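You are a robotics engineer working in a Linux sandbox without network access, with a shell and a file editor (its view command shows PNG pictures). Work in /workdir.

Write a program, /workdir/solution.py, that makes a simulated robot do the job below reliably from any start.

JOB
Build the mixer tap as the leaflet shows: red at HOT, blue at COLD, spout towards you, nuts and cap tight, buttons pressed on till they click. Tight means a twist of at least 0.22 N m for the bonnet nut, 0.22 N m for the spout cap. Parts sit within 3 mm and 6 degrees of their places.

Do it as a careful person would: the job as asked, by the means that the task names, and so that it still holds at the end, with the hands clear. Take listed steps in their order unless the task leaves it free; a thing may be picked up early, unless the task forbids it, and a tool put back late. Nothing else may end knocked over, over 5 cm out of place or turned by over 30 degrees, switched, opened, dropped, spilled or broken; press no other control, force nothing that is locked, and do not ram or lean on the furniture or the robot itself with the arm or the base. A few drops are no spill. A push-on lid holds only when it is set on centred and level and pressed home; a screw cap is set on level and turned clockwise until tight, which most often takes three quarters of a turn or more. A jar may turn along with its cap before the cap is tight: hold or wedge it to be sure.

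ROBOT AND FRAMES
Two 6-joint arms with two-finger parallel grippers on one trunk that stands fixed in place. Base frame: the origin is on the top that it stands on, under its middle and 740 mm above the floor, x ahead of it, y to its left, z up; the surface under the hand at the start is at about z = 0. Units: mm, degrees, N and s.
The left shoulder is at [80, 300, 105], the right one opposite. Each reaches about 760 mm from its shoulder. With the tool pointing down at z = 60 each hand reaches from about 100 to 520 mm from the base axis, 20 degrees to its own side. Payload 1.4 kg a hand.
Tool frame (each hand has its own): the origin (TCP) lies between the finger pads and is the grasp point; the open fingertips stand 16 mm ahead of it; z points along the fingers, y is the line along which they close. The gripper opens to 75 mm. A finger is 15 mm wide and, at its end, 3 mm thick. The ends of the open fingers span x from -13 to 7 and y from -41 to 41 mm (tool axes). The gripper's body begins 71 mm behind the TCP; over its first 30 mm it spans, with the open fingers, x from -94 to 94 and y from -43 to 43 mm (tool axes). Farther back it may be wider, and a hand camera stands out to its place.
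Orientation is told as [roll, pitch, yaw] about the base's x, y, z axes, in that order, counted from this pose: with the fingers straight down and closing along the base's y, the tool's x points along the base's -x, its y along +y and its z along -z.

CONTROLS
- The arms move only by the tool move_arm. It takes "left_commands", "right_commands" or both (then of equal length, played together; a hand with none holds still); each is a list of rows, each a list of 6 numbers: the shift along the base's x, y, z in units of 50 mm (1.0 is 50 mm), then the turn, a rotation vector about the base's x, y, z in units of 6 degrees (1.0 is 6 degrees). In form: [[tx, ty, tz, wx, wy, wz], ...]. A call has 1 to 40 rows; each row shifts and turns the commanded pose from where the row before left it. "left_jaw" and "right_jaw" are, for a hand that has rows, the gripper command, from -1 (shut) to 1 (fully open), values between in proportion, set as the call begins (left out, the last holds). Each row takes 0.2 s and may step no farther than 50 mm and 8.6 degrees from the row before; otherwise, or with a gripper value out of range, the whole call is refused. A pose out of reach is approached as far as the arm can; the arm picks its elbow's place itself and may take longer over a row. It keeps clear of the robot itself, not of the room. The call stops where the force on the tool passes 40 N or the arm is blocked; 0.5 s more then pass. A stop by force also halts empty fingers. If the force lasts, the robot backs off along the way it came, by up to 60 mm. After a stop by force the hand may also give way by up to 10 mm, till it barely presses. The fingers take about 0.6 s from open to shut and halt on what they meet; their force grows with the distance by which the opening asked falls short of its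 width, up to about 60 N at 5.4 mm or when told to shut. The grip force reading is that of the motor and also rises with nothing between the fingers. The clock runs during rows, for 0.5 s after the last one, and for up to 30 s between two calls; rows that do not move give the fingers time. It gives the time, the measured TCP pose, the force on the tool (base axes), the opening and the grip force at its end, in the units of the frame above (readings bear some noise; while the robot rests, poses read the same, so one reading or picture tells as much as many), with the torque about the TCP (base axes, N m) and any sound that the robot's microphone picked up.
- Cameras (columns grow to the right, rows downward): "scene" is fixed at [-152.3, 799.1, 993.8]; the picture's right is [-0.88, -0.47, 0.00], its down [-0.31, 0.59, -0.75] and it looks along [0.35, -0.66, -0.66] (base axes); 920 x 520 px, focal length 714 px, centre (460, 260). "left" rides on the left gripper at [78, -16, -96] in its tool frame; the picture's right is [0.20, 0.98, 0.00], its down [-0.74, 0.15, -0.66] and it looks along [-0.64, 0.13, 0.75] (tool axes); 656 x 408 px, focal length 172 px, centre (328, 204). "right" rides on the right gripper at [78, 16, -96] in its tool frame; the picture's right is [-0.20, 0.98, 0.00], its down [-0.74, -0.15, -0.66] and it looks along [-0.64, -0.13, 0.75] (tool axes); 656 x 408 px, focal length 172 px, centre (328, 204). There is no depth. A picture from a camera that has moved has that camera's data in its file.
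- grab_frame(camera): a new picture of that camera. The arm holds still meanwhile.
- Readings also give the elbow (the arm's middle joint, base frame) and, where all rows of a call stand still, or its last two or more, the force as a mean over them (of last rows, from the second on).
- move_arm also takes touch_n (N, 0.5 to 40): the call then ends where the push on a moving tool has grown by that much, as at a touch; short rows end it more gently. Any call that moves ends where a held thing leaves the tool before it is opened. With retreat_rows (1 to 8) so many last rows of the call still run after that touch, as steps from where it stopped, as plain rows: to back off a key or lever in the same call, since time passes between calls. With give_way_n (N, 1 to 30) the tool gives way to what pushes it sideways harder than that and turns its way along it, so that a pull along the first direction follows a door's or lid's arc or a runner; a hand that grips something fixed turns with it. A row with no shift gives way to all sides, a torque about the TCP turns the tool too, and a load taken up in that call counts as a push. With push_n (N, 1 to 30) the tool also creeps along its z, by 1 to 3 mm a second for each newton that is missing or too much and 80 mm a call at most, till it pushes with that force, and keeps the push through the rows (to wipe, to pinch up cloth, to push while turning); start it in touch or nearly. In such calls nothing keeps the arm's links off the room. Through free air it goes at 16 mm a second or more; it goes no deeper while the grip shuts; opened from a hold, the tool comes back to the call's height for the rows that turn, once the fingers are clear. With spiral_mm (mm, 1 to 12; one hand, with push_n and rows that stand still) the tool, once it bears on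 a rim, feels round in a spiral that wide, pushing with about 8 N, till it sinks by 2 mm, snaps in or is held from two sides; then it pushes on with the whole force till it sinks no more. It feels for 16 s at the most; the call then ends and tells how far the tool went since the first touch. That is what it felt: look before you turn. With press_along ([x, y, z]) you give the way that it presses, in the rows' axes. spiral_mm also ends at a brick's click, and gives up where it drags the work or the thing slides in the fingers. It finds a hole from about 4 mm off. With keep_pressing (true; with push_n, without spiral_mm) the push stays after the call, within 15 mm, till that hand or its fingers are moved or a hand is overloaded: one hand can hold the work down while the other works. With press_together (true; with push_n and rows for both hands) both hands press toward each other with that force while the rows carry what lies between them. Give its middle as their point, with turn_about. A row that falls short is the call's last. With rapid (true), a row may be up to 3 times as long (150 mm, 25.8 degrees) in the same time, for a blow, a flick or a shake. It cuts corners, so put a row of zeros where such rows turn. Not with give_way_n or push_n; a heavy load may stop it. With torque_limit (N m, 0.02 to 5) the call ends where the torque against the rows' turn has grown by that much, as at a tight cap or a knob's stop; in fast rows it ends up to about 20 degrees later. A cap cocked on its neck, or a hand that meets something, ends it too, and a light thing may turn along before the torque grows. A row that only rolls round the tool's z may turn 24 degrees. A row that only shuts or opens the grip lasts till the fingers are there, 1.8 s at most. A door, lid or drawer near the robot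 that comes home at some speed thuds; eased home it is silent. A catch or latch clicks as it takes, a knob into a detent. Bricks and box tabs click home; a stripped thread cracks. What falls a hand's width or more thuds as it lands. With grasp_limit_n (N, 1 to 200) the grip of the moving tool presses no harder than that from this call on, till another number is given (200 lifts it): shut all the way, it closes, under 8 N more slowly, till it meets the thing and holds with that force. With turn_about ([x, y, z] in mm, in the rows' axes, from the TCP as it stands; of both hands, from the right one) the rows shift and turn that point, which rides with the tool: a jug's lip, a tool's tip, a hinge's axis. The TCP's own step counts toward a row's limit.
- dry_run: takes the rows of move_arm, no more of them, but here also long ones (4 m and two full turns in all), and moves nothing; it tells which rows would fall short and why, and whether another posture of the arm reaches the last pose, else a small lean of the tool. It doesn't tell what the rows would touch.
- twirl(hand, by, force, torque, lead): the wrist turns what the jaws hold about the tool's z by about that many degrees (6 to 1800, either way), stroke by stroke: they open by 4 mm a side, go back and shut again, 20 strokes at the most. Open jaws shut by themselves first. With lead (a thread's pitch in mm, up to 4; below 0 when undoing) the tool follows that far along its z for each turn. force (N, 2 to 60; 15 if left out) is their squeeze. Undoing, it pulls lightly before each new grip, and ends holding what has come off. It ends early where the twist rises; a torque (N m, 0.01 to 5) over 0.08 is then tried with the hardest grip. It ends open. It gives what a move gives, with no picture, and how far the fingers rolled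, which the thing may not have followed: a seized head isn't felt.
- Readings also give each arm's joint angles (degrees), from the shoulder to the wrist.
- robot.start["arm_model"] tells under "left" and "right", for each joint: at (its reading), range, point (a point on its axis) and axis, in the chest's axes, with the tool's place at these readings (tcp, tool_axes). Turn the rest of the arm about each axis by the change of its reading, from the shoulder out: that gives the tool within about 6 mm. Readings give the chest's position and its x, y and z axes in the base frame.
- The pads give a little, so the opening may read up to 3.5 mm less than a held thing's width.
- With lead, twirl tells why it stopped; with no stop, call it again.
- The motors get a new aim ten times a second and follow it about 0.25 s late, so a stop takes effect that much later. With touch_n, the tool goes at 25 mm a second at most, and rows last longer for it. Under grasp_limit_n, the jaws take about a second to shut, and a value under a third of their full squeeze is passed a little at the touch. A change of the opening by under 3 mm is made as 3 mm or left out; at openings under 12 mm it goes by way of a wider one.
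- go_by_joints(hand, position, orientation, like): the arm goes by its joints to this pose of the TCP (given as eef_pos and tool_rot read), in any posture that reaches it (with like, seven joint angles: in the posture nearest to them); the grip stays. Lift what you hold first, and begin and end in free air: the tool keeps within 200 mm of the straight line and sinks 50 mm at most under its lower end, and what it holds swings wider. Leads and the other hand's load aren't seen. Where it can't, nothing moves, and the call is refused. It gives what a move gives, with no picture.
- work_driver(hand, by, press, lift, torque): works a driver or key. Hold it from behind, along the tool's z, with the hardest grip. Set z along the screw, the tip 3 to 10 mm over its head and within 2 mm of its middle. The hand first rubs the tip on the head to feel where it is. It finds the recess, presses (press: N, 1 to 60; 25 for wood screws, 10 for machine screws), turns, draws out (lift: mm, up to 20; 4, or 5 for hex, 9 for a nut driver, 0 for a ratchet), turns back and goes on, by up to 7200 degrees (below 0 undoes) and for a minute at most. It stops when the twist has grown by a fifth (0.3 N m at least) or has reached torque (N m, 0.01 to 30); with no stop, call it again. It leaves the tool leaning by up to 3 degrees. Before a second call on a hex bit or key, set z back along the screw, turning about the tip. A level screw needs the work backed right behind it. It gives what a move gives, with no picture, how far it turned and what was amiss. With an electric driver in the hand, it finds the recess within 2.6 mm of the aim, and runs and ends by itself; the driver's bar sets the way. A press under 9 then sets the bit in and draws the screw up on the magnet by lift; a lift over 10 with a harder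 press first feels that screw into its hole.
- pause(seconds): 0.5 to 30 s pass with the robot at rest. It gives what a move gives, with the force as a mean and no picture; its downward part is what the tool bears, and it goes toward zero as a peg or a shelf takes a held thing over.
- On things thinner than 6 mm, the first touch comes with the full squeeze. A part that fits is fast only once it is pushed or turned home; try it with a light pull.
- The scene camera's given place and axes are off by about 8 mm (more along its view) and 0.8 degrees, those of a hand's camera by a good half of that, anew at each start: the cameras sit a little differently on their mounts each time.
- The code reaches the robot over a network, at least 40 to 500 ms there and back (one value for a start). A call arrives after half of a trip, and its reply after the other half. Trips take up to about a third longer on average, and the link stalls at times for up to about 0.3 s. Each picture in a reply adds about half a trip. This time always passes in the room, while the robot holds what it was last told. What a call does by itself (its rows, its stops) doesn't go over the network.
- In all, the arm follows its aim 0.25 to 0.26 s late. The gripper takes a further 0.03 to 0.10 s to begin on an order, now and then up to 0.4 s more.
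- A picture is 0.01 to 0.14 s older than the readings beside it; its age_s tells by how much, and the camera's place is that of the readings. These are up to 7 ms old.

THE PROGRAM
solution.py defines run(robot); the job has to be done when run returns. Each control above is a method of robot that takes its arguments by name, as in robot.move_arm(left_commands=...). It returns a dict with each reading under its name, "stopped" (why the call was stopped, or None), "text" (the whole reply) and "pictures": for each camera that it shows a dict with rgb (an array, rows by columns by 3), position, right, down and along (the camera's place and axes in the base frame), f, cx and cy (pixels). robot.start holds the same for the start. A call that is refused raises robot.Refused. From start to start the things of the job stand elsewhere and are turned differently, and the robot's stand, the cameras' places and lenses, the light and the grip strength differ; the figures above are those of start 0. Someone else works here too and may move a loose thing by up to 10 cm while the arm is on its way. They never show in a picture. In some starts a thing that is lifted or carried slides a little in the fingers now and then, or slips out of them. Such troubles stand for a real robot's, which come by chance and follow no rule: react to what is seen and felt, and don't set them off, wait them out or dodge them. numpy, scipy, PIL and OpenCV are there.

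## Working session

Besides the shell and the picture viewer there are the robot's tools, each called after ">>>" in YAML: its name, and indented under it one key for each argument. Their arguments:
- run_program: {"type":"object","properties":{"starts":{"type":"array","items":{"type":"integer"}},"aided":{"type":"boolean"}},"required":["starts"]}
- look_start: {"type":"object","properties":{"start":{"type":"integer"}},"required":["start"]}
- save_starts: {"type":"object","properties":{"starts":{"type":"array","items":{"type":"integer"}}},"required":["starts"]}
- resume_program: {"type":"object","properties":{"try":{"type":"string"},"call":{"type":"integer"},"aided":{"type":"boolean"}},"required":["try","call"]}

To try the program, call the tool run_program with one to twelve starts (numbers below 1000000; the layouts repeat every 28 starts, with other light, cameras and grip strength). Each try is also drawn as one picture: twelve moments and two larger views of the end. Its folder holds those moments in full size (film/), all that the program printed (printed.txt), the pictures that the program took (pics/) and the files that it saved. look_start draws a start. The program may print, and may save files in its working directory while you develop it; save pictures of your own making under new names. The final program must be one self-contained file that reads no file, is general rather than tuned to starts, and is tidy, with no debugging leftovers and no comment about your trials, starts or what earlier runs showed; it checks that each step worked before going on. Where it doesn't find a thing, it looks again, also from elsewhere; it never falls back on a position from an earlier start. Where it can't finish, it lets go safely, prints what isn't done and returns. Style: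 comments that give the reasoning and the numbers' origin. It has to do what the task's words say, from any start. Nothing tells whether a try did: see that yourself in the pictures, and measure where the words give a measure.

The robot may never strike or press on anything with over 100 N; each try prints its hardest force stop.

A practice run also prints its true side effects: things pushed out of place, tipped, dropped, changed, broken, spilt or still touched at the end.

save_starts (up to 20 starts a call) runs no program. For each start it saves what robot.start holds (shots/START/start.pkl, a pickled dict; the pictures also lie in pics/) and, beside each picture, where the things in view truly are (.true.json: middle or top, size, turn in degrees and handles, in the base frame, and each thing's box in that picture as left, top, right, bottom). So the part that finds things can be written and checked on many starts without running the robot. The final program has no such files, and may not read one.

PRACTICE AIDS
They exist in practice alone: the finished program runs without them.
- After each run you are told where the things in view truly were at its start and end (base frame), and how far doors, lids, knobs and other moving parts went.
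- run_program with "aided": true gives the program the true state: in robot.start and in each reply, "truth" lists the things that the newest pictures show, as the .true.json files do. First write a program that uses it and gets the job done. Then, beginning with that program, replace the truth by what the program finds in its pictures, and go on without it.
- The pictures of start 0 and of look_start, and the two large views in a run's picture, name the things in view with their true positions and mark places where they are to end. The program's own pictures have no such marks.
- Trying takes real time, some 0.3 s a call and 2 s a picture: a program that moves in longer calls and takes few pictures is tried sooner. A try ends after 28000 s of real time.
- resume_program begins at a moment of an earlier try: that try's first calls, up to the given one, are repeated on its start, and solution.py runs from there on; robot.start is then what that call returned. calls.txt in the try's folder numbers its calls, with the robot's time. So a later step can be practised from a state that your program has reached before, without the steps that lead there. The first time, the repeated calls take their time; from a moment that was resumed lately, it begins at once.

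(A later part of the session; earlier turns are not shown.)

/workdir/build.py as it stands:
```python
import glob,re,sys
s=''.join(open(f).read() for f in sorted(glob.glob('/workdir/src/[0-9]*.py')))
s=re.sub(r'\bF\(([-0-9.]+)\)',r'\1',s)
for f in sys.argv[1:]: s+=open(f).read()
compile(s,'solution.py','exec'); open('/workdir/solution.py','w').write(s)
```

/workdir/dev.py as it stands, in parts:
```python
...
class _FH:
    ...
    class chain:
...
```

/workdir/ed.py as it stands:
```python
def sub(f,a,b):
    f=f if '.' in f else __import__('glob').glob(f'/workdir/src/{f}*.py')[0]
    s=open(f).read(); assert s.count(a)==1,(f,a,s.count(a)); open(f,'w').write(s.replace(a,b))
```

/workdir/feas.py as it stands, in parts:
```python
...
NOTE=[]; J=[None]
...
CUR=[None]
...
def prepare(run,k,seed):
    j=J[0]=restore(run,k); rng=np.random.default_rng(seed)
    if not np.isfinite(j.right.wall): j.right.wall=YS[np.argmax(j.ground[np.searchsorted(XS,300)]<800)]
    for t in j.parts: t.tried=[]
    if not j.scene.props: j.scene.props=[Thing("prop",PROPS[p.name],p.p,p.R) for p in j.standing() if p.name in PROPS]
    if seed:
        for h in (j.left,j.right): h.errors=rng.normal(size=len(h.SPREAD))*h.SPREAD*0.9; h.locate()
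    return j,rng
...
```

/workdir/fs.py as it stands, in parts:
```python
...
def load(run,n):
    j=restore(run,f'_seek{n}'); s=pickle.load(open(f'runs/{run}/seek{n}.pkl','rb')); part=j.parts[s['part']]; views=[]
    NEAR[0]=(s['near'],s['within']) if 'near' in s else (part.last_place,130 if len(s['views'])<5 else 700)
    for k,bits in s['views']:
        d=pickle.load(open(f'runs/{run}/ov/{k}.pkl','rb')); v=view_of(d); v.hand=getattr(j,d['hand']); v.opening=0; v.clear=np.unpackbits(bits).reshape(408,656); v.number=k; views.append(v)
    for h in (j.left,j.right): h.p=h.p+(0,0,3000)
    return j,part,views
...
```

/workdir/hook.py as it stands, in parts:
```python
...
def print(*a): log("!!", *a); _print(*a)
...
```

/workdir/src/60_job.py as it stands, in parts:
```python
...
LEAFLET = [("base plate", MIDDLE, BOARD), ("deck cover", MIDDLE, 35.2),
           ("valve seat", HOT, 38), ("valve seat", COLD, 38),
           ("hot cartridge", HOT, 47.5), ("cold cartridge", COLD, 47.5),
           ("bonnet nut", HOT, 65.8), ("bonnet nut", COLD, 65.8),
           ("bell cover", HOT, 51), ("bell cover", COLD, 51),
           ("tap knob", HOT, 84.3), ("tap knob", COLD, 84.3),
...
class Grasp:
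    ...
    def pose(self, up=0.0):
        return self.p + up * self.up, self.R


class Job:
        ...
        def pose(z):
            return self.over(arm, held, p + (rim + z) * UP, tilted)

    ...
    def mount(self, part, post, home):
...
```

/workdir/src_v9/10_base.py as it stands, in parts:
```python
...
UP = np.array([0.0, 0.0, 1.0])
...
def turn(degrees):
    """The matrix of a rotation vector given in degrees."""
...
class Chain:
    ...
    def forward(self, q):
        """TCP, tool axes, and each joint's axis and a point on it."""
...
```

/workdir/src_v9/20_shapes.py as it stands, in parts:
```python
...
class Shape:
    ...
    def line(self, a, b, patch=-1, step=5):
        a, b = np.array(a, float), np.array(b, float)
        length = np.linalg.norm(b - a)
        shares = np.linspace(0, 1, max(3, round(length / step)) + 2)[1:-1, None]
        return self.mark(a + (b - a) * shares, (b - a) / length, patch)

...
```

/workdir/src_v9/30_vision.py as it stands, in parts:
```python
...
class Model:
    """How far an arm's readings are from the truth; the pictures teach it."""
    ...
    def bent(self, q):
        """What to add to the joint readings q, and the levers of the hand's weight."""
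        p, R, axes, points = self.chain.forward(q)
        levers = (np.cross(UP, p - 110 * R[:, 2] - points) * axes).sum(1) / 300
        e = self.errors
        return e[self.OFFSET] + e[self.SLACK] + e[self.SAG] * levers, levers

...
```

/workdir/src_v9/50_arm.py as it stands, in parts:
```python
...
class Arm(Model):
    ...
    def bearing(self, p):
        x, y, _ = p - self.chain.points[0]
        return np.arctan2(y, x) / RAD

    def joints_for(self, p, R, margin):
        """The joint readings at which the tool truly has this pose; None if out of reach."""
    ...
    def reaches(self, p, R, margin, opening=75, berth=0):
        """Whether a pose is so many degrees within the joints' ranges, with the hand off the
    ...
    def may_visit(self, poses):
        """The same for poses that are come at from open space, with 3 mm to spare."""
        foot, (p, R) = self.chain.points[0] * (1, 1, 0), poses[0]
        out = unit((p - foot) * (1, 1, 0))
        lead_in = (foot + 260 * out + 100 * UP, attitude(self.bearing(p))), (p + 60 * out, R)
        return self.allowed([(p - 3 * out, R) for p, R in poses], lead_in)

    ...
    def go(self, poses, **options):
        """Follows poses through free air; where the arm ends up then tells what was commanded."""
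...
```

```bash
cd /workdir && sed -n 286,510p src/60_job.py; cat t35.py t32.py
```

```text
                    return arm.look()
                except Trouble as trouble:
                    failed.append(trouble)
                if len(failed) == 3:
                    break
        print(f"No picture from {place.round()}.", *failed[:1])
        return None

    def watch(self, arm):
        """Takes a picture, and gives up the place of any loose part that it should show well but doesn't."""
        view = arm.look()
        gone = [thing for thing, marks in view.sight.items()
                if thing.loose and not thing.missed and thing.hand is None and thing.support < 0.27
                and len(marks) > 20 and np.linalg.norm(thing.p - view.eye) < 300 and view.inside(thing.middle(), 50)]
        for thing in gone:
            thing.lose()
        if gone:
            raise Trouble(f"the {gone[0].name} is not where it was")
        return view

    def confirm(self, arm, part):
        view = self.watch(arm)
        if part is self.spout and not part.loose and part in view.sight:
            self.scene.swing(part, view)
        if (part.support or 0) < 0.35:
            part.lose()
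            raise Trouble(f"the {part.name} is not where it should be")

    # ------------------------------------------------------------------------ planning

    @staticmethod
    def best_grasp(arm, part, p, R, holds, obstacles, rise=None):
        """The cost of the best of some holds on a part at p, R, coming from above, and its grasp."""
        options = []
        for hold in holds:
            tool = R @ hold.axes()
            aside = abs(wrapped(heading(tool) - arm.bearing(p + R @ hold.centre())))
            if aside > 112 or tool[2, 2] > -0.45:
                continue
            grasp = Grasp(arm, part, p, R, hold, obstacles)
            failures = sum(np.linalg.norm((p - place)[:2]) < 15 and abs(wrapped(heading(tool) - failed)) < 20
                           for place, failed in part.tried)
            if grasp.fits and failures < 4:
                cost = 60 / (grasp.room + 1.5) + aside / 20 + 20 * abs(tool[2, 1]) + 2 * grasp.lift + 5 * failures ** 2
                options.append((cost, grasp))
        for cost, grasp in sorted(options, key=lambda option: option[0]):
            poses = [grasp.pose(rise or grasp.hover), grasp.pose()]
            if all(arm.reaches(*pose, 3, grasp.opening) for pose in poses) and arm.may_visit(poses):
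                return cost, grasp
        return None

    def plan(self, arm, part, handle, p, R, rise, most, slack=0):
        """The cheapest way for a hand that leans at most so far from a handle's axis to take a
        part and set it down at the pose p, R, coming from so many mm above. The part may stay
        tilted by the slack."""
        here, there, best = self.around(part, handle), self.obstacles(part, p if p[2] > BOARD - 1 else None), None
        choices = {ROUND: [(YAWS, YAWS)],
                   LONG: [([by], [by + end]) for by in (90, -90) for end in (0, 180)],
                   POINTED: [([by], [by]) for by in (YAWS if handle.tips[0] else range(-40, 41, 10))]}
        slopes = np.array([slant(axes @ handle.axes) for axes in (part.R, R)])

        def effort(lean):
            """The nearer to straight down the hand points, the better."""
            return np.abs(abs(lean) - slopes).sum() / 4

        for lean in sorted(range(-most, most + 1, 5), key=effort):
            if best and best.cost < effort(lean) + 7:
                break
            tilt = np.clip(lean - np.sign(lean) * slopes[1], -slack, slack)
            for takes, puts in choices[KINDS[part.name].headings]:
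                take = self.best_grasp(arm, part, part.p, part.R, [Hold(handle, yaw, lean) for yaw in takes], here)
                if take:
                    held = handle._replace(spare=min(handle.spare, max(4.7, take[1].lift + 1)))
                    holds = [Hold(held, yaw, lean - tilt) for yaw in puts]
                    if part is not self.spout:  # a finger that is underneath would tip it as it opens
                        holds = [hold for hold in holds if abs((R @ hold.axes())[2, 1]) < 0.2]
                    put = self.best_grasp(arm, part, p, R, holds, there, rise)
                    if put and (best is None or take[0] + put[0] + effort(lean) < best.cost):
                        best = Plan(take[0] + put[0] + effort(lean), take[1].hold, put[1].hold, tilt)
        return best

    def relay_spot(self, part, R, shun=None):
        """A clear spot on the table between the two arms for a part with the axes R, or None."""
        free = (relief(self.standing(part), self.ground) == 0) & (GRID[..., 0] > ROBOT_FRONT)
        room = np.minimum(cv2.distanceTransform(np.uint8(free), cv2.DIST_L2, 5) * CELL, 35)
        cloud = part.shape.cloud @ R.T
        footprint = np.zeros((201, 201), np.uint8)
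        cv2.fillConvexPoly(footprint, cv2.convexHull((cloud[:, 1::-1] / CELL + 100.5).astype(np.int32)), 1)
        room = cv2.erode(room, footprint)
        merit = room - 0.2 * np.linalg.norm(GRID + cloud[:, :2].mean(0) - (240, 0), axis=2) - 999 * (room < 5)
        if shun is not None:
            merit -= 999 * (np.linalg.norm(GRID - shun[:2], axis=2) < 110)
        if merit.max() > -999:
            return np.r_[GRID[np.unravel_index(merit.argmax(), merit.shape)], -part.shape.lowest(R)]
        return None

    def rests(self, part):
        """The attitudes to leave a part in, the best first, each with the limits for plan().

        The hand rights a toppled part by leaning one way as it takes it and the other way as it
        sets it down. That turns it by a right angle at most and works only for some ways of lying,
        so it may be laid such a way first."""
        if part is self.spout:  # off its cradle it stands on its nozzle, 11 degrees nose down
            standing = [turn(way * UP) @ turn([0, -11, 0]) for way in (0, 40, -40, 80, -80)]
            lying = [turn(way * UP) @ turn([0, -3.5, 0]) @ turn([roll, 0, 0])
                     for way in (0, 60, -60, 120, 180) for roll in (90, -90) if slant(part.R) > 120]
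            return [(R, 110, 0) for R in standing + lying + [turn(way * UP) @ part.R for way in (40, -60, 0)]]
        if part.name in PLATES:
            return [(turn(way * UP), 45, 0) for way in range(0, 180, 15)]
        if slant(part.R) < 30:
            return [(upright(part.R), 55, 0)]
        ways = [turn(way * UP)[:, 0] for way in (240, 0, 120, 45, 60, 180, 300)]
        lying, radius = [aligning(UP, way) for way in ways], part.shape.cloud[:, 0].max()
        if slant(part.R) > 135:  # its top is heavy and chamfered: it falls back if its middle leans by 2 mm
            beyond = [aligning(UP, unit(way + 2 * RAD * UP)) for way in ways]
            short = [(R, 60, off / radius / RAD) for off in (1.1, 1.7) for R in lying]
            return [(R, 60, 0) for R in beyond + lying] + short + [(OVER, 55, 0)]
        tipping = np.arctan2(radius, part.shape.top / 2) / RAD
        return [(upright(part.R), 75, 0.45 * tipping)] + [(R, 120, 0) for R in lying]

    def places(self, part, shun):
        """The poses to leave a part in, the best first, each with the limits for plan()."""
        places = ((self.relay_spot(part, R, shun), R, *limits) for R, *limits in self.rests(part))
        places = [place for place in places if place[0] is not None]
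        if part.name in PLATES:  # few spots are large enough, and most are beyond the right hand's reach
            places.sort(key=lambda place: np.linalg.norm(place[0] - self.right.chain.points[0]))
            if (part.laid and shun is None and np.linalg.norm(part.p - part.laid[0]) > 8
                    and gap(part.shape, *part.laid, relief(self.standing(part))) > -2):
                places.insert(0, (*part.laid, 45, 0))
        return places

    # ------------------------------------------------------------------------ taking

    def travel(self, arm, p, R, opening=None):
        self.park(self.left if arm is self.right else self.right)
        arm.go(arm.route(p, R, self.obstacles(), opening), opening=opening)

    def park(self, arm):
        place, yaw, lean = ROUNDS[arm.name][-1]
        if np.linalg.norm(arm.p - place) > 25:
            arm.go(arm.route(np.array(place, float), attitude(yaw, lean), self.obstacles()))

    def approach(self, arm, part, hold):
        """Brings the open fingers down round a part, steering by the pictures."""
        around = self.around(part, hold.handle)

        def grasp():
            return Grasp(arm, part, part.p, part.R, hold, around, gape)

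        for gape in (22, 16, 10):
            if grasp().fits and grasp().room >= 5:
                break
        part.tried.append((part.p, heading(grasp().R)))
        top = grasp().hover
        self.travel(arm, *grasp().pose(top), grasp().opening)
        self.confirm(arm, part)
        arm.settle(*grasp().pose(top), within=gape / 4 - 1, tries=2)
        arm.go(arm.line(*grasp().pose(2.5), 10 if grasp().room >= 5 else 6))
        self.confirm(arm, part)
        arm.settle(*grasp().pose(), within=0.8)

    def take(self, arm, part, hold):
        self.approach(arm, part, hold)
        opening, handle = arm.opening, hold.handle
        arm.send([], rest=5, opening=0, grasp_limit_n=200 if part is self.spout or handle.tips[1] else 40)
        if abs(arm.opening + 1.5 - handle.width) > 4:  # the pads give by about 1.5 mm
            arm.send([], rest=4, opening=opening)
            part.lose()
            raise Trouble(f"the fingers did not close on the {part.name}")
        # The pads centre the handle and square it to themselves.
        centre, R = (part.p + part.R @ hold.centre() - arm.p) @ arm.R, arm.R.T @ part.R
        axis = R @ handle.axes[:, 2]
        R = aligning(axis, axis * (1, 0, 1)) @ R
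        if part.name in PLATES:
            R = aligning(R[:, 0], np.array([0, np.sign(R[1, 0]), 0])) @ R
        arm.load, arm.gripped, arm.taken_from = part, arm.opening, (part.p, part.R, hold)
        self.scene.hand_over(part, centre * (1, 0, 1) - R @ hold.centre(), R, arm)
        arm.rise(15, rest=1)
        arm.look()
        part.firm = max(part.support or 0, 0.5)

    @staticmethod
    def over(arm, hold, p, R):
        """The tool's pose that brings the part it holds to the pose p, R. If the part has tilted in
        the fingers by more than the wrist can make up for, its post has to square it."""
        part, tool = arm.load, R @ hold.axes()
        tool = aligning(tool @ part.R[:, 2], R[:, 2]) @ tool
        if KINDS[part.name].headings != ROUND:
            off = heading((tool @ part.R).T @ R)
            tool = turn(wrapped(2 * off) / 2 * R[:, 2]) @ tool
        leant = [turn(-lean * turn(arm.bearing(p) * UP)[:, 1]) @ tool for lean in range(20)]
        tool = next((axes for axes in leant if arm.joints_for(p - axes @ part.p, axes, 1.5) is not None), tool)
        return p - tool @ part.p, tool

    def let_go(self, arm, p, R, spread):
        """Opens the fingers and takes them off the part, which comes to rest at p with the slant of R."""
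        part, arm.load = arm.load, None
        held = part.pose()[1]
        self.scene.put(part, p, aligning(held[:, 2], R[:, 2]) @ held, spread)
        arm.send([], rest=4, opening=min(75, arm.gripped + 11.5))
        self.withdraw(arm, part)

    @staticmethod
    def withdraw(arm, part):
        """Draws the open fingers up along their pads till they are clear of a part."""
        up = unit(UP - arm.R[2, 1] * arm.R[:, 1])
        height = max(8, part.shape.summit(part.p, part.R) + 10 - (arm.p + 16 * arm.R[:, 2])[2])
        arm.go(arm.line(arm.p + height / up[2] * up, arm.R, min(10, height / 2.5)))

    def set_down(self, arm, p, R, hold, tilt=0):
        """Leaves the held part at the pose p, R; from a tilt it rocks there by itself."""
        part, held = arm.load, hold._replace(lean=hold.lean + tilt)
        tilted = R @ hold.axes() @ held.axes().T
        rim = part.shape.lowest(R) - part.shape.lowest(tilted)

        def pose(z):
            return self.over(arm, held, p + (rim + z) * UP, tilted)

        self.travel(arm, *pose(12))
        arm.look()
        arm.settle(*pose(6), within=1.5, tries=2)
        arm.touch(*pose(-2), 6)
        spread = (3, 3, 0.2, 0, 0, 1) if abs(R[2, 2]) > 0.996 else (3, 3, 1, 4, 4, 4)
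        self.let_go(arm, np.r_[part.pose()[0][:2], p[2]], R, spread)

from st import *
import sys
np.set_printoptions(suppress=True,precision=1,linewidth=220)
j=restore(sys.argv[1],int(sys.argv[2])); part=min((p for p in j.parts if p.name==LEAFLET[int(sys.argv[2])][0] and p.loose),key=j.covered); part.tried=[]; arm=j.right
print(part.p, arm.errors[:6], arm.errors[arm.SHIFT], arm.chain.points[0])
h=usual_handle(part); ob=j.around(part,h); rows=[]
for lean in range(-55,56,5):
  for yaw in YAWS:
    hold=Hold(h,yaw,lean); tool=hold.axes()
    if abs(wrapped(heading(tool)-arm.bearing(part.p)))>112: continue
    g=Grasp(arm,part,part.p,part.R,hold,ob)
    res=[]
    for p,R in (g.pose(g.hover),g.pose()):
        q=arm.joints_for(p,R,-5)
        if q is None: break
        def b(q):
            at,tl,_,(_,sh,el,*_)=arm.chain.forward(q); pts=hand_cloud(1,g.opening)@tl.T+at
            return distance(pts,sh*(1,1,0),sh)-49,distance(pts,sh,el)-22
        res.append((*b(q),*b(q+arm.bent(q)[0]),arm.chain.margin(q)))
    else:
        m=np.min(res,0); rows.append((min(m[0]-1,m[1]-1,m[2],m[3]),lean,yaw,g.fits,g.room,round(g.lift,1),m))
rows=[r for r in rows if r[6][4]>0]
rows.sort(key=lambda r:-r[0])
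for r in [r for r in rows if r[3]][:14]: print(r[1:])
print('not fitting')
for r in [r for r in rows if not r[3]][:5]: print(r[1:])
from st import *
j=restore('026_start179',18)
cap=j.parts[-1]; arm=j.right
print(cap.p, cap.laid[0], arm.p, heading(arm.R))
hold=Hold(usual_handle(cap),10,-5)
around=j.around(cap,hold.handle)
g=Grasp(arm,cap,cap.p,cap.R,hold,around,22)
way=arm.route(*g.pose(g.hover),j.obstacles(),g.opening)
for p,R in way:
    q=arm.joints_for(p,R,-2)
    at,tool,axes,(base,shoulder,elbow,pitch,yaw,_)=arm.chain.forward(q)
    pts=hand_cloud(arm.side,62)@tool.T+at
    print(p.round(),round(heading(R)),q.round(),'sh %.0f ua %.0f'%(distance(pts,shoulder*(1,1,0),shoulder),distance(pts,shoulder,elbow)), 'pitch',pitch.round(), 'lowest', pts[:,2].min().round())
print(base,shoulder,elbow)
print()
for p,R in way:
    q=arm.joints_for(p,R,-2); q=q+arm.bent(q)[0]
    at,tool,axes,(base,shoulder,elbow,pitch,yaw,_)=arm.chain.forward(q)
    c=hand_cloud(arm.side,62); pts=c@tool.T+at
    d=np.linalg.norm((pts-shoulder)[:,:2],axis=1)+999*(pts[:,2]>140); i=d.argmin()
    print(p.round(),q.round(),'sh %.0f ua %.0f'%(distance(pts,shoulder*(1,1,0),shoulder),distance(pts,shoulder,elbow)), c[i].round(), (pts[i]-shoulder).round())
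```

```bash
cd /workdir && export OMP_NUM_THREADS=1 && python3 t35.py 030_start202 18; cat feas.py; cat st.py
```

```text
[ 147.1 -319.9   -0.5] [-0.5  0.5  0.2  3.1  0.8 -1.1] [ 9.3  3.8 -2.5] [  59.8 -300.    64.1]
(-40, 325, np.True_, 5, np.float64(4.3), array([ 8.4, 19.4, -0.4, 13.2, 15.3]))
(-35, 325, np.True_, 5, np.float64(0.1), array([ 2.8, 16.5, -0.6, 10.4, 16.9]))
(-40, 320, np.True_, 5, np.float64(4.3), array([ 6.4, 22.3, -2.9, 16.2, 15.5]))
(-35, 320, np.True_, 9, np.float64(0.1), array([ 5.3, 20.1, -3.1, 14.1, 17.1]))
(-30, 320, np.True_, 15, np.float64(0.0), array([-1.3, 17.6, -3.1, 11.6, 18.5]))
(-35, 315, np.True_, 2, np.float64(0.1), array([ 5.3, 23.9, -5.4, 18. , 17.3]))
(-30, 315, np.True_, 9, np.float64(0.0), array([ 2.3, 22. , -5.4, 16.3, 18.7]))
(-25, 315, np.True_, 15, np.float64(0.0), array([-2. , 20.6, -5.4, 15.5, 20. ]))
(-30, 325, np.True_, 5, np.float64(0.0), array([-4.7, 13.4, -3.2,  7.1, 18.4]))
(-10, 310, np.True_, 15, np.float64(0.0), array([-2.1, 24.9, -7.2, 19.9, 22.8]))
(-20, 315, np.True_, 15, np.float64(0.0), array([-4.6, 20.3, -7.4, 16. , 21.1]))
(-15, 310, np.True_, 15, np.float64(0.0), array([-1.3, 25.5, -7.4, 20.6, 22.1]))
(-30, 310, np.True_, 2, np.float64(0.0), array([ 4.4, 26.6, -7.5, 21. , 18.9]))
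(-20, 310, np.True_, 15, np.float64(0.0), array([ 0.1, 26.2, -7.5, 21.1, 21.2]))
not fitting
(-50, 345, False, -1, np.float64(51.5), array([16. , 14.3,  8.6, 10.4,  2.5]))
(-45, 345, False, -1, np.float64(35.6), array([16.8, 12.7,  8.5,  8.7,  4.2]))
(-55, 340, False, -1, np.float64(53.3), array([12.9, 16.5,  8.3, 12.2,  1.1]))
(-50, 340, False, -1, np.float64(42.6), array([13.7, 16.1,  8.1, 11.4,  4.9]))
(-45, 340, False, -1, np.float64(35.6), array([14.5, 14.7,  7.9,  9.7,  8.9]))
# planning-only run of the whole job with an ideal arm: feas.py RUN [seed] ; seed>0 shakes the calibration and moves parts
from st import *
import sys,io,contextlib
np.set_printoptions(suppress=True,precision=0,linewidth=220)
NOTE=[]; J=[None]
def follow(self,poses,rest=2,opening=None,**o):
    j=J[0]
    if opening is not None: self.opening=opening
    for p,R in poses:
        q=self.joints_for(p,R,-2)
        if q is None: raise Trouble(f'cannot reach {p.round()}')
    if 'touch_n' not in o and len(poses)>6:
        ob=relief([t for t in j.standing() if t.loose or self.load is None or True],j.ground)
        for p,R in poses[3:-3]:
            pts=hand_cloud(self.side,round(self.opening))@R.T+p
            if (under(ob,pts)-pts[:,2]).max()>2: NOTE.append(f'HIT{p.round()}'); break
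    self.q=q; self.p,self.R=poses[-1]
def send(self,poses,rest=2,opening=None,**o):
    assert not poses
    if 'push_n' in o: self.clicks+=1
    if opening is not None: self.opening=opening if opening or o.get('grasp_limit_n',0)<20 else J[0].wanted-1.5
Arm.follow=Arm.go=follow; Arm.send=send; Arm.look=lambda s:None; Arm.allowed=lambda *a:True
Job.confirm=lambda *a:None; Job.stroke=lambda *a,**k:True
_take,_relay,_set=Job.take,Job.relay,Job.set_down
def take(self,arm,part,hold):
    self.wanted=hold.handle.width; NOTE.append(f'{arm.name[0]}{hold.lean}'+('T' if hold.handle.tips[:2].any() else '')+('' if part is CUR[0] else '('+part.name+')')); return _take(self,arm,part,hold)
CUR=[None]
def lose(self): self.kept=self.pose(); self.last_place=self.kept[0]; self.p=None; self.loose=True
def seek(self,part): part.p,part.R=part.kept; NOTE.append(f'S{slant(part.R):.0f}')
Thing.lose,Job.seek=lose,seek
def set_down(self,arm,p,R,*a,**k):
    part=arm.load; g=gap(part.shape,p,R,relief(self.standing(),self.ground))
    if g<-1: NOTE.append(f'OVERLAP{g:.0f}')
    return _set(self,arm,p,R,*a,**k)
Job.take,Job.set_down=take,set_down
def prepare(run,k,seed):
    j=J[0]=restore(run,k); rng=np.random.default_rng(seed)
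    if not np.isfinite(j.right.wall): j.right.wall=YS[np.argmax(j.ground[np.searchsorted(XS,300)]<800)]
    for t in j.parts: t.tried=[]
    if not j.scene.props: j.scene.props=[Thing("prop",PROPS[p.name],p.p,p.R) for p in j.standing() if p.name in PROPS]
    if seed:
        for h in (j.left,j.right): h.errors=rng.normal(size=len(h.SPREAD))*h.SPREAD*0.9; h.locate()
    return j,rng
def shove(j,part,rng):
    h=cv2.dilate(relief(j.standing(part),j.ground),disc(6))
    for _ in range(300):
        p=(part.p+np.r_[rng.uniform(-100,100,2),0])*(1,1,0)
        if 30<np.linalg.norm(p-part.p)<100 and gap(part.shape,p,part.R,h)>-.5 and p[0]>120 and min(np.hypot(p[0]-60,abs(p[1])-300),999)>100: part.p=p; return
def job(run,seed=0,shoves=0.0):
    j,rng=prepare(run,0,seed); out=[]; t=time.time()
    if any(p.p is None for p in j.parts): return 'missing '+str([p.name for p in j.parts if p.p is None])
    for name,post,home in LEAFLET:
        part=min((p for p in j.parts if p.name==name and p.loose),key=j.covered); NOTE.clear()
        if rng.random()<shoves and name not in PROPS: shove(j,part,rng); NOTE.append('~')
        at=part.p.round()[:2]; CUR[0]=part
        try:
            f=io.StringIO()
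            with contextlib.redirect_stdout(f): j.mount(part,post,home)
        except Trouble as e:
            NOTE.append(f'<<{name} {at} {e}>>'); part.loose=False; j.left.load=j.right.load=None
            j.scene.put(part,j.body.p+j.body.R@(0,post,home),j.body.R,[0]*6)
            for h in (j.left,j.right):
                pl,y,l=ROUNDS[h.name][-1]; h.p,h.R=np.array(pl,float),attitude(y,l); h.q=h.joints_for(h.p,h.R,-5)
        out.append(','.join(NOTE))
    return ' '.join(out)+f' {time.time()-t:.0f}s'
RUNS={int(r.split('start')[1])%28:os.path.basename(r) for r in sorted(glob.glob('/workdir/runs/0[1-9][0-9]_start*')) if os.path.exists(r+'/state0.pkl')} if (os:=__import__('os')) else 0
if __name__=='__main__':
    ls=[int(x) for x in sys.argv[1].split(',')] if sys.argv[1] not in('odd','even') else [k for k in sorted(RUNS) if k%2==(sys.argv[1]=='odd')]
    for l in ls: print(l,RUNS[l],job(RUNS[l],int(sys.argv[2])*(l+100) if len(sys.argv)>2 else 0,float(sys.argv[3]) if len(sys.argv)>3 else 0),flush=True)
from dev import *
def restore(run,k):
    s=pickle.load(open(f'/workdir/runs/{run}/state{k}.pkl','rb'))
    class R:
        start=s['start']; Refused=KeyError; dry_run=staticmethod(lambda **k:dict(text=''))
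    j=Job(R); j.ground=s['ground']
    if s['cov'].shape==j.scene.cov.shape: j.scene.cov=s['cov']
    for t,d in zip(j.scene.things,s['things']): t.__dict__.update(d)
    for h,d in zip((j.right,j.left),s['arms']): h.__dict__.update(d); h.note(h.reply)
    return j
_restore0=restore
def restore(run,k):
    j=_restore0(run,k); s=pickle.load(open(f'/workdir/runs/{run}/state{k}.pkl','rb'))
    j.scene.props=[Thing('prop',PROPS[n],p,R) for n,p,R in s.get('props',[])]
    return j
```

```bash
cd /workdir && export OMP_NUM_THREADS=1 && cat > t36.py <<'E'
from dev import *
import glob,os
np.set_printoptions(suppress=True,precision=1,linewidth=220)
rows={}
for r in sorted(glob.glob('/workdir/runs/0[12-9][0-9]_start*')):
    fs=sorted(glob.glob(r+'/state*.pkl'),key=lambda f:int(re.findall(r'state(\d+)',f)[0]))
    if len(fs)<10: continue
    s=pickle.load(open(fs[-1],'rb'))
    e=s['arms'][0]['errors']
    if len(e)!=len(Model.SPREAD): continue
    rows[int(r.split('start')[1])]=e[Model.SHIFT]
a=np.array(list(rows.values()))
print(len(a),a.mean(0),a.std(0)); print(np.sort(a[:,0])); print(np.sort(a[:,1])); print(Model.SPREAD[Model.SHIFT])
E
python3 t36.py; sed -n 1,400p src/10_base.py | head -150
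```

```text
"""Builds the mixer tap of the leaflet."""
import re
from functools import cached_property, lru_cache, partial
from itertools import product
from typing import NamedTuple

import cv2
import numpy as np
from scipy.spatial import ConvexHull
from scipy.spatial.transform import Rotation

UP = np.array([0.0, 0.0, 1.0])
RAD = np.pi / 180
TOOL_DOWN = np.diag([-1.0, 1.0, -1.0])  # the tool's axes at roll = pitch = yaw = 0
MIDDLE_OF_TABLE = np.array([300.0, -100.0, 0.0])
JOINTS = [0, 1, 3, 4, 5, 6]             # the third of the seven listed joints never moves


class Trouble(Exception):
    """A step did not work; the message says what is amiss."""


def turn(degrees):
    """The matrix of a rotation vector given in degrees."""
    angle = np.linalg.norm(degrees)
    if angle < 1e-9:
        return np.eye(3)
    x, y, z = np.asarray(degrees) / angle
    k = np.array([[0, -z, y], [z, 0, -x], [-y, x, 0]])
    return np.eye(3) + np.sin(angle * RAD) * k + (1 - np.cos(angle * RAD)) * k @ k


def turn_of(matrix):
    return Rotation.from_matrix(matrix).as_rotvec(degrees=True)


def unit(vector):
    return vector / (np.linalg.norm(vector) + 1e-9)


def distance(points, a, b):
    """The least distance of some points from the straight line between a and b."""
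    shares = np.clip((points - a) @ (b - a) / ((b - a) @ (b - a)), 0, 1)
    return np.linalg.norm(points - a - shares[:, None] * (b - a), axis=1).min()


def aligning(a, b):
    """The least rotation that takes the direction a to the direction b."""
    axis = np.cross(a, b)
    size = np.linalg.norm(axis)
    angle = np.arctan2(size, np.dot(a, b)) / RAD
    return turn(axis / size * angle if size > 1e-9 else [angle, 0, 0])


def attitude(yaw, lean=0.0):
    """Tool axes: fingers down, leaning about their closing line (tips away from the camera)."""
    return turn(yaw * UP) @ turn([0, -lean, 0]) @ TOOL_DOWN


def heading(axes):
    """Yaw of a frame's y axis, which for the tool is its closing line."""
    return np.arctan2(-axes[0, 1], axes[1, 1]) / RAD


def slant(axes):
    """Degrees by which a frame's z axis is off the vertical."""
    return np.arccos(np.clip(axes[2, 2], -1, 1)) / RAD


def upright(axes):
    return aligning(axes[:, 2], UP) @ axes


def wrapped(degrees):
    return (degrees + 180) % 360 - 180


def twists(axes, points):
    """6 x n: the motions (shift at the origin, spin) of one degree about each axis."""
    spin = np.asarray(axes) * RAD
    return np.hstack([np.cross(points, spin), spin]).T


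def free_twists(point, axes=np.eye(3)):
    """6 x 6: shifts of 1 mm along the axes, then turns of one degree about them."""
    return np.hstack([np.vstack([axes, np.zeros((3, 3))]), twists(axes.T, point)])


class Chain:
    """The arm as its motors believe it to be (robot.start["arm_model"])."""

    def __init__(self, model, chest):
        self.home = np.array(model["at"])[JOINTS]
        self.limits = np.array(model["range"])[JOINTS]
        self.points = np.array(model["point"])[JOINTS] + chest
        axes = np.array(model["axis"])[JOINTS]
        self.axes = axes / np.linalg.norm(axes, axis=1)[:, None]
        self.tcp = np.array(model["tcp"]) + chest
        self.tool = Rotation.from_matrix(np.array(model["tool_axes"]).T).as_matrix()

    def forward(self, q):
        """TCP, tool axes, and each joint's axis and a point on it."""
        spin, shift = np.eye(3), np.zeros(3)
        axes, points = np.empty((6, 3)), np.empty((6, 3))
        for i in range(6):
            axes[i], points[i] = spin @ self.axes[i], spin @ self.points[i] + shift
            spin = spin @ turn(self.axes[i] * (q[i] - self.home[i]))
            shift = points[i] - spin @ self.points[i]
        return spin @ self.tcp + shift, spin @ self.tool, axes, points

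    def inverse(self, p, R, q):
        """Joint angles for a pose by damped Newton steps from q, and whether they reach it."""
        for _ in range(30):
            at, tool, axes, points = self.forward(q)
            error = np.r_[p - at, 3 * turn_of(R @ tool.T)]  # a degree weighs as 3 mm
            if np.linalg.norm(error) < 0.02:
                return q, True
            jacobian = np.vstack([np.cross(axes, at - points).T * RAD, 3 * axes.T])
            step = np.linalg.solve(jacobian.T @ jacobian + 0.003 * np.eye(6), jacobian.T @ error)
            q = q + step * min(1.0, 25 / np.abs(step).max())
        return q, False

    def margin(self, q):
        """Degrees to the nearest end stop."""
        return min((q - self.limits[:, 0]).min(), (self.limits[:, 1] - q).min())Traceback (most recent call last):
  File "/workdir/t36.py", line 6, in <module>
    fs=sorted(glob.glob(r+'/state*.pkl'),key=lambda f:int(re.findall(r'state(\d+)',f)[0]))
  File "/workdir/t36.py", line 6, in <lambda>
    fs=sorted(glob.glob(r+'/state*.pkl'),key=lambda f:int(re.findall(r'state(\d+)',f)[0]))
                                                          ~~~~~~~~~~~~~~~~~~~~~~~~~~~^^^
IndexError: list index out of range
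```

```bash
cd /workdir && export OMP_NUM_THREADS=1 && sed -i "s#/state\*.pkl#/state[0-9]*.pkl#" t36.py && python3 t36.py; sed -n 1,140p src/30_vision.py
```

```text
83 [1.8 0.8 0.1] [4.9 1.8 1.8]
[-10.   -8.   -5.8  -5.6  -5.5  -5.5  -4.9  -4.6  -4.6  -4.3  -3.8  -3.5  -3.5  -3.3  -3.2  -3.1  -3.1  -3.   -3.   -3.   -2.   -1.8  -1.8  -1.7  -1.6  -0.7  -0.7  -0.6  -0.2  -0.1  -0.1   0.1   0.1   0.1   0.2   0.5
   0.5   1.    1.6   2.    2.1   2.1   2.2   2.2   2.3   2.3   2.4   2.6   2.7   2.7   2.8   3.1   3.2   3.2   3.2   3.5   3.6   3.6   3.9   4.5   4.6   5.2   6.2   6.3   6.5   6.7   7.1   7.3   7.5   7.7   8.2   8.2
   8.2   8.4   8.5   8.6   8.8   9.3   9.5   9.9  10.   10.6  10.7]
[-3.1 -2.3 -2.3 -2.1 -2.1 -2.1 -2.1 -2.  -1.8 -1.8 -1.7 -1.7 -1.2 -1.1 -1.  -0.9 -0.7 -0.7 -0.6 -0.6 -0.5 -0.5 -0.2 -0.1 -0.1 -0.1 -0.  -0.   0.   0.1  0.1  0.3  0.3  0.6  0.7  0.7  0.7  0.8  0.8  0.8  0.8  0.9  0.9
  1.   1.1  1.1  1.1  1.2  1.2  1.2  1.2  1.3  1.3  1.5  1.5  1.6  1.6  1.6  1.7  1.9  2.   2.   2.1  2.1  2.2  2.3  2.3  2.4  2.5  2.5  2.6  2.7  2.8  2.9  2.9  3.   3.2  3.7  3.8  3.9  4.4  4.7  4.8]
[7. 5. 4.]


# ---------------------------------------------------------------------------- seeing

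def sample(image, uv):
    """Bilinear look-up at the pixel positions uv (two leading axes), zero outside."""
    return cv2.remap(image, uv.astype(np.float32), None, cv2.INTER_LINEAR)


class Thing:
    """A shape with a pose: in the base frame or, while it is held, in its hand's tool frame."""

    def __init__(self, name, shape, p=None, R=np.eye(3)):
        self.name, self.shape, self.p, self.R, self.hand = name, shape, p, R, None
        self.slots = self.swell_slot = None  # where the scene keeps its uncertainty
        self.swell = 0.0       # share by which light and blur make it look larger than it is
        self.laid = None       # its pose when the job began
        self.last_place = MIDDLE_OF_TABLE
        self.loose = True      # someone may move it, and it may slip
        self.sought = False    # whether it has been looked for since it was lost
        self.missed = False    # whether it has been missed in passing when it had not moved
        self.tried = []        # places and yaws at which a hand has had a go at it
        self.support = None    # share of its edges that the last picture showed, if in view
        self.firm = 1.0        # the same in the first picture since it last shifted in the hand

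    def pose(self):
        if self.hand is None:
            return self.p, self.R
        return self.hand.p + self.hand.R @ self.p, self.hand.R @ self.R

    def middle(self):
        p, R = self.pose()
        return p + R @ self.shape.middle

    def lose(self):
        self.last_place, self.p, self.hand = self.pose()[0], None, None
        self.loose, self.sought = True, False


class Model:
    """How far an arm's readings are from the truth; the pictures teach it."""
    OFFSET, SLACK, SAG = slice(0, 6), slice(6, 12), slice(12, 18)
    SHIFT, TILT, MOUNT = slice(18, 21), slice(21, 23), slice(23, 29)
    # Spreads in mm and degrees, from fitting camera poses to pictures of known things.
    # Slack is the part of a joint's error that changes from move to move.
    PLAY = np.array([0.1, 0.12, 0.12, 0.25, 0.25, 0.25])
    SPREAD = np.r_[1, 1, 1.5, 2.5, 2.5, 2.5, PLAY, 0, 1, 1, 2, 2, 0, 7, 5, 4, 0.7, 1.2,
                   4, 4, 4, 0.6, 0.6, 0.6]

    def __init__(self, scene, start, name):
        self.name, self.side = name, 1 if name == "right" else -1
        self.chain = Chain(start["arm_model"][name], np.array(start["chest position"]))
        self.errors, self.slots = np.zeros(len(self.SPREAD)), scene.reserve(self.SPREAD)
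        self.fingers = scene.add(name + " fingers", hand_shape(self.side, 75), swell=0)
        self.fingers.p, self.fingers.hand, self.fingers.loose = np.zeros(3), self, False
        # The position readings have a bias that the cameras' places have not.
        self.bias = np.zeros(3)
        self.note(start)
        picture, (p, R) = start["pictures"][name], self.read
        self.lens = np.array([78.3, 16.3 * self.side, -96]), R.T @ camera_axes(picture)
        self.bias = np.array(picture["position"]) - R @ self.lens[0] - p
        self.note(start)
        self.last_seen = self.q
        scene.hands.append(self)

    def note(self, reply):
        """Takes over a reply's readings."""
        angles = Rotation.from_euler("xyz", reply[self.name + "_tool_rot"], degrees=True)
        self.read = np.array(reply[self.name + "_eef_pos"]) + self.bias, angles.as_matrix() @ TOOL_DOWN
        listed = np.array(reply[self.name + "_joint angles"])[JOINTS]
        self.q = self.chain.inverse(*self.read, listed)[0]
        self.opening = reply[self.name + "_gripper_width"]
        self.finger_force = reply[self.name + "_finger_force"]
        self.force = np.array(reply[self.name + "_contact_force"])
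        self.locate()

    def bent(self, q):
        """What to add to the joint readings q, and the levers of the hand's weight."""
        p, R, axes, points = self.chain.forward(q)
        levers = (np.cross(UP, p - 110 * R[:, 2] - points) * axes).sum(1) / 300
        e = self.errors
        return e[self.OFFSET] + e[self.SLACK] + e[self.SAG] * levers, levers

    def stand(self):
        """The turn and shift that take the arm's own frame to the world."""
        tilt, foot = turn(np.r_[self.errors[self.TILT], 0]), self.chain.points[0]
        return tilt, foot - tilt @ foot + self.errors[self.SHIFT]

    def locate(self):
        """Works out the tool's true pose, and the motion that each error gives it."""
        bend, levers = self.bent(self.q)
        p, R, axes, points = self.chain.forward(self.q + bend)
        tilt, shift = self.stand()
        self.p, self.R = tilt @ p + shift, tilt @ R
        joints = twists(axes, points + shift)
        self.motions = np.hstack([joints, joints, joints * levers,
                                  free_twists(self.chain.points[0])[:, :5], np.zeros((6, 6))])

    def camera(self):
        mount = self.errors[self.MOUNT]
        return self.p + self.R @ (self.lens[0] + mount[:3]), self.R @ turn(mount[3:]) @ self.lens[1]


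def camera_axes(picture):
    rough = np.array([picture["right"], picture["down"], picture["along"]]).T
    return Rotation.from_matrix(rough).as_matrix()


class View:
    """A hand camera's picture, prepared for finding edges."""

    def __init__(self, hand, picture):
        self.hand, self.rgb, self.focal = hand, picture["rgb"], picture["f"]
        self.centre = np.array([picture["cx"], picture["cy"]]) - 0.5
        R = camera_axes(picture) @ hand.lens[1].T
        self.tcp = np.array(picture["position"]) - R @ hand.lens[0]
        self.q = hand.chain.inverse(self.tcp, R, hand.q)[0]
        self.opening, self.tint = hand.opening, None
        # Brightness and two colour differences, scaled to a common exposure.
        rgb = cv2.GaussianBlur(self.rgb.astype(np.float32), (0, 0), 0.7)
        rgb *= 150 / np.percentile(rgb[::4, ::4].mean(2), 80)
        image = cv2.transform(rgb, np.array([[1 / 3] * 3, [1.5, -1.5, 0], [0, 1.5, -1.5]]))
        # The edges' direction as a doubled angle, so that dark-to-light equals light-to-dark;
        # slopes well over 5 grey levels a pixel, twice the wood's grain, all count alike.
        smooth = cv2.GaussianBlur(image, (0, 0), 0.6)
        gx, gy = cv2.Sobel(smooth, -1, 1, 0) / 8, cv2.Sobel(smooth, -1, 0, 1) / 8
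        xx, yy, xy = (gx * gx).sum(2), (gy * gy).sum(2), (gx * gy).sum(2)
        grain = np.dstack([xx - yy, 2 * xy]) / (xx + yy + 25)[..., None]
        # Whole numbers take half the memory.
        self.image, self.grain = (16 * image).astype(np.int16), (1000 * grain).astype(np.int16)

    def project(self, points):
        local = (points - self.eye) @ self.axes
        return local[..., :2] / np.maximum(local[..., 2:], 1) * self.focal + self.centre

    def normals(self, points, tangents):
        """Where edge samples fall in the picture, and the edges' normals there."""
        uv = self.project(points)
        along = self.project(points + 0.2 * tangents) - uv
        along /= np.linalg.norm(along, axis=-1, keepdims=True) + 1e-9
```

```bash
cd /workdir && export OMP_NUM_THREADS=1 && cat > e5.py <<'E'
from ed import sub
sub('50','''    # dry_run objects where the hand comes this near to the shoulder's axis or to the upper arm's.
    SHOULDER, UPPER_ARM = 49, 22
''','''    # dry_run objects where the hand comes this near to the shoulder's axis or to the upper arm's.
    # They touch only some 5 mm nearer, so at a pinch the true hand may use up 3 mm of that.
    SHOULDER, UPPER_ARM, PINCH = 49, 22, -3
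''')
sub('50','''    def berth(self, q, opening):
        """How much nearer the hand may come to its own shoulder or upper arm at these joint angles."""
        p, R, _, (_, shoulder, elbow, *_) = self.chain.forward(q)
''','''    def within_reach(self, p, R, point=(0, 0, 0)):
        """The pose that brings a point of the tool to p, leaning outwards from R if the wrist must."""
        leant = (turn(-lean * turn(self.bearing(p) * UP)[:, 1]) @ R for lean in range(20))
        R = next((axes for axes in leant if self.joints_for(p - axes @ point, axes, 1.5) is not None), R)
        return p - R @ point, R

    def berth(self, q, opening, truly=True):
        """How much nearer the hand may come to its own shoulder or upper arm at the readings q."""
        p, R, _, (_, shoulder, elbow, *_) = self.chain.forward(q + truly * self.bent(q)[0])
''')
sub('50','opening=75, berth=0):','opening=75, berth=PINCH):')
sub('50','and self.berth(q, opening) > margin / 3 and self.berth(q + self.bent(q)[0], opening) > berth)',
 'and self.berth(q, opening, truly=False) > margin / 3 and self.berth(q, opening) > berth)')
sub('50','product((10, 0), (0, 40, 90)','product((10, 0, self.PINCH), (0, 40, 90)')
sub('60','''        leant = [turn(-lean * turn(arm.bearing(p) * UP)[:, 1]) @ tool for lean in range(20)]
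        tool = next((axes for axes in leant if arm.joints_for(p - axes @ part.p, axes, 1.5) is not None), tool)
        return p - tool @ part.p, tool
''','''        return arm.within_reach(p, tool, part.p)
''')
sub('60','arm.go(arm.line(arm.p + height / up[2] * up, arm.R, min(10, height / 2.5)))','arm.go(arm.line(*arm.within_reach(arm.p + height / up[2] * up, arm.R), min(10, height / 2.5)))')
sub('60','''        for cost, grasp in sorted(options, key=lambda option: option[0]):
            poses = [grasp.pose(rise or grasp.hover), grasp.pose()]
            if all(arm.reaches(*pose, 3, grasp.opening) for pose in poses) and arm.may_visit(poses):
                return cost, grasp
        return None
''','''        best = None
        for cost, grasp in sorted(options, key=lambda option: option[0]):
            if best and best[0] <= cost:
                break
            poses = [grasp.pose(rise or grasp.hover), grasp.pose()]
            if all(arm.reaches(*pose, 3, grasp.opening) for pose in poses):
                cost += 10 * max(0, *(-arm.berth(arm.joints_for(*pose, 3), grasp.opening) for pose in poses))
                if (best is None or cost < best[0]) and arm.may_visit(poses):
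                    best = cost, grasp
        return best
''')
sub('60','''            if grasp().fits and grasp().room >= 5:
                break''','''            if grasp().fits and grasp().room >= 5 and arm.reaches(*grasp().pose(), 0, grasp().opening, berth=0):
                break''')
sub('60','if arm.reaches(p, R, 1) and obstacles','if arm.reaches(p, R, 1, berth=10) and obstacles')
E
python3 e5.py && grep -n "reaches(" src/*.py && python3 build.py hook.py && cat > t37.py <<'E'
import feas,sys
from feas import *
j,rng=prepare(sys.argv[1],int(sys.argv[2]),0)
name,post,home=LEAFLET[int(sys.argv[2])]
part=min((p for p in j.parts if p.name==name and p.loose),key=j.covered); CUR[0]=part
t=time.time(); j.mount(part,post,home); print(NOTE,time.time()-t)
E
python3 t37.py 030_start202 18; python3 t37.py 026_start179 18; cat hook.py | head -80
```

```text
src/50_arm.py:64:    def reaches(self, p, R, margin, opening=75, berth=PINCH):
src/50_arm.py:83:        and the trunk, where reaches() is not exact."""
src/50_arm.py:217:            if poses and all(self.reaches(*poses[k], 0, opening, min(berth, 2.5 * k, 2.5 * (len(poses) - 1 - k)))
src/60_job.py:283:            if arm.reaches(p, R, 1, berth=10) and obstacles.clearance(hand_cloud(arm.side, 75) @ R.T + p) >= 5:
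src/60_job.py:336:            if all(arm.reaches(*pose, 3, grasp.opening) for pose in poses):
src/60_job.py:441:            if grasp().fits and grasp().room >= 5 and arm.reaches(*grasp().pose(), 0, grasp().opening, berth=0):
src/60_job.py:577:        self.travel(arm, *pose(kind.gates[0] + (17 if arm.reaches(*pose(kind.gates[0] + 17), 1) else 9)))
The spout cap sits 2.9 mm too high.
['r-35', 'r0'] 14.851164817810059
The spout cap sits 2.9 mm too high.
['r-5'] 1.1189188957214355


# ---- development hook (not part of the final program)
import pickle, time as _time, sys as _sys, traceback as _tb, os as _os, json as _json
F_LOG = open("log.txt", "w", buffering=1)
np.set_printoptions(suppress=True, precision=1, linewidth=200, legacy="1.25")
def log(*a): _print(*a, file=F_LOG)
_print = print
def print(*a): log("!!", *a); _print(*a)
DEV = dict(job=None, n=0, calls=0, part=None, t0=_time.time(), start=None)
_os.makedirs("ov", exist_ok=True)
def _who():
    f = _sys._getframe(2); names = []
    while f and len(names) < 2:
        if f.f_code.co_name not in ("send", "follow", "call", "_w", "go", "<lambda>", "watch", "_f", "confirm", "rise"): names.append(f.f_code.co_name)
        f = f.f_back
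    return "/".join(names[::-1])
def _rel(p):
    j = DEV["job"]
    return (p - j.body.p) @ j.body.R if j and j.body.p is not None else p
def _tilt(R): return np.array([R[0, 2], R[1, 2]]) / RAD
_call, _look, _plan, _init, _do, _run, _cand, _survey = Arm.call, Arm.look, Job.plan, Job.__init__, Job.do, run, Search.candidates, Job.survey
def call(self, control, **k):
    DEV["calls"] += 1
    r = _call(self, control, **k)
    extra = [l.split("; the commanded")[0].replace("the force on the tool changed by as much as was asked", "TOUCH") for l in r["text"].split("\n") if not l.startswith(("left_", "right_", "t:", "chest", "right joints", "left joints", "stops so far"))]
    o = {a: (round(b, 2) if isinstance(b, float) else b) for a, b in k.items() if "commands" not in a}
    log(f"  {r['t']:.0f} #{DEV['calls']} {self.name[0]} {_who()} {len(k.get(self.name + '_commands', []))}", o or "", "tcp", _rel(self.p), *([f"yaw {heading(self.R):.0f}"] if control == "twirl" else []), "F", self.force, f"w {self.opening} g {self.finger_force}", *(["foot", _rel(self.load.pose()[0])] if self.load else []), *[e[:330] for e in extra])
    return r
def look(self):
    DEV["calls"] += 1
    v = _look(self); DEV["n"] += 1; v.number = DEV["n"]; t = self.load or DEV["part"]
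    weak = {x.name: round(x.support, 2) for x, m in v.sight.items() if x.support < .4 and len(m) > 20 and np.linalg.norm(x.pose()[0] - v.eye) < 300}
    log(f"  LOOK {DEV['n']} {_who()}", *([t.name, "sup", t.support and round(t.support, 2), "at", _rel(t.pose()[0]), "tilt", _tilt(t.pose()[1]), "hd", round(heading(t.pose()[1]), 1), f"sw {t.swell * t.shape.size:.2f}"] + (["inhand", t.p, round(np.arctan2(t.R[0, 2], -t.R[2, 2]) / RAD, 1)] if t.hand else []) if t is not None and t.p is not None else []), weak or "")
    pickle.dump(dict(rgb=v.rgb, eye=v.eye, axes=v.axes, focal=v.focal, centre=v.centre, q=v.q, tool=(self.p, self.R), opening=v.opening, hand=self.name,
                     things=[(x.name, *x.pose(), x.hand is not None, v.sight.get(x), x.support, x.swell) for x in self.scene.known()]), open(f"ov/{DEV['n']}.pkl", "wb"))
    return v
def plan(self, arm, part, *a, **k):
    t = _time.time(); r = _plan(self, arm, part, *a, **k)
    log("  PLAN", arm.name, part.name, part.p, "->", a[1], r and f"cost {r.cost:.0f} tips {r.take.handle.tips} take {r.take.yaw} {r.take.lean} put {r.put.yaw} {r.put.lean} tilt {r.tilt:.0f}", f"{_time.time() - t:.1f}s"); return r
def cand(self, shape, z, *a):
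    r = _cand(self, shape, z, *a)
    log("  CAND", [k for k, s in SHAPES.items() if s is shape], z, len(self.views), [(round(float(c[0]), 2), round(float(c[1]), 2), c[2][:2].round().tolist()) for c in r[:3]]); return r
_build = Job.build
def build(self):
    try: return _build(self)
    except Exception: log(_tb.format_exc()); raise
Job.build = build
def init(self, robot):
    _init(self, robot); DEV["job"] = self; DEV["start"] = robot.start
_TK = ("p", "R", "swell", "loose", "firm", "last_place", "sought", "laid"); _AK = ("errors", "last_seen", "order", "in_step", "bias", "reply", "q", "read", "wall")
def _save(j, k):
    pickle.dump(dict(start=DEV["start"], cov=j.scene.cov, ground=j.ground, props=[(n, t.p, t.R) for t in j.scene.props for n in [next(a for a, b in PROPS.items() if b is t.shape)]], k=k, calls=DEV["calls"], things=[{a: getattr(t, a) for a in _TK} for t in j.scene.things],
                     arms=[{a: getattr(h, a) for a in _AK} for h in (j.right, j.left)]), open(f"state{k}.pkl", "wb"))
_take = Job.take
def take(self, arm, part, hold):
    DEV["width"] = hold.handle.width; return _take(self, arm, part, hold)
Job.take = take
def _restore(robot, path):
    s = pickle.load(open(path, "rb"))
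    class R: start = s["start"]
    j = Job(R); j.steps = list(LEAFLET[s["k"]:]) if isinstance(s["k"], int) else j.steps; j.scene.cov, j.ground = s["cov"], s["ground"]; DEV["calls"] = s["calls"]
    for t, d in zip(j.scene.things, s["things"]): t.__dict__.update(d)
    j.scene.props = [Thing('prop', PROPS[n], p, R) for n, p, R in s.get('props', [])]
    for h, d in zip((j.right, j.left), s["arms"]): h.__dict__.update(d); h.robot = robot; h.note(h.reply)
    return j, s["k"]
def _steps(j, a, b):
    for name, post, home in LEAFLET[a:b]: j.do(min((p for p in j.parts if p.name == name and p.loose), key=j.covered), post, home)
def do(self, part, post, home):
    k = LEAFLET.index((part.name, post, home)); _save(self, k)
    DEV["part"] = part; log(f"== {part.name} {post} step {k} call {DEV['calls']} real {_time.time() - DEV['t0']:.0f}s"); return _do(self, part, post, home)
_fallen, _travel, _seek = Search.fallen, Job.travel, Job.seek
def fallen(self, shape, attitudes, near, within, heights):
    j, part = DEV["job"], DEV["seeking"]
    DEV["seeks"] = DEV.get("seeks", 0) + 1; _save(j, f"_seek{DEV['seeks']}"); log("  SEEK", DEV["seeks"], part.name, near, within, [v.number for v in self.views])
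    pickle.dump(dict(part=j.parts.index(part), near=near, within=within, views=[(v.number, np.packbits(v.clear > .5)) for v in self.views]), open(f"seek{DEV['seeks']}.pkl", "wb"))
    t = _time.time(); r = _fallen(self, shape, attitudes, near, within, heights)
    log("  FALLEN", len(self.views), round(float(r[0]), 2), *([r[1], "axis", r[2][:, 2].round(2).tolist(), "hd", round(heading(upright(r[2])))] if r[1] is not None else []), f"{_time.time() - t:.0f}s"); return r
def seek(self, part):
    DEV["seeking"] = part; return _seek(self, part)
```

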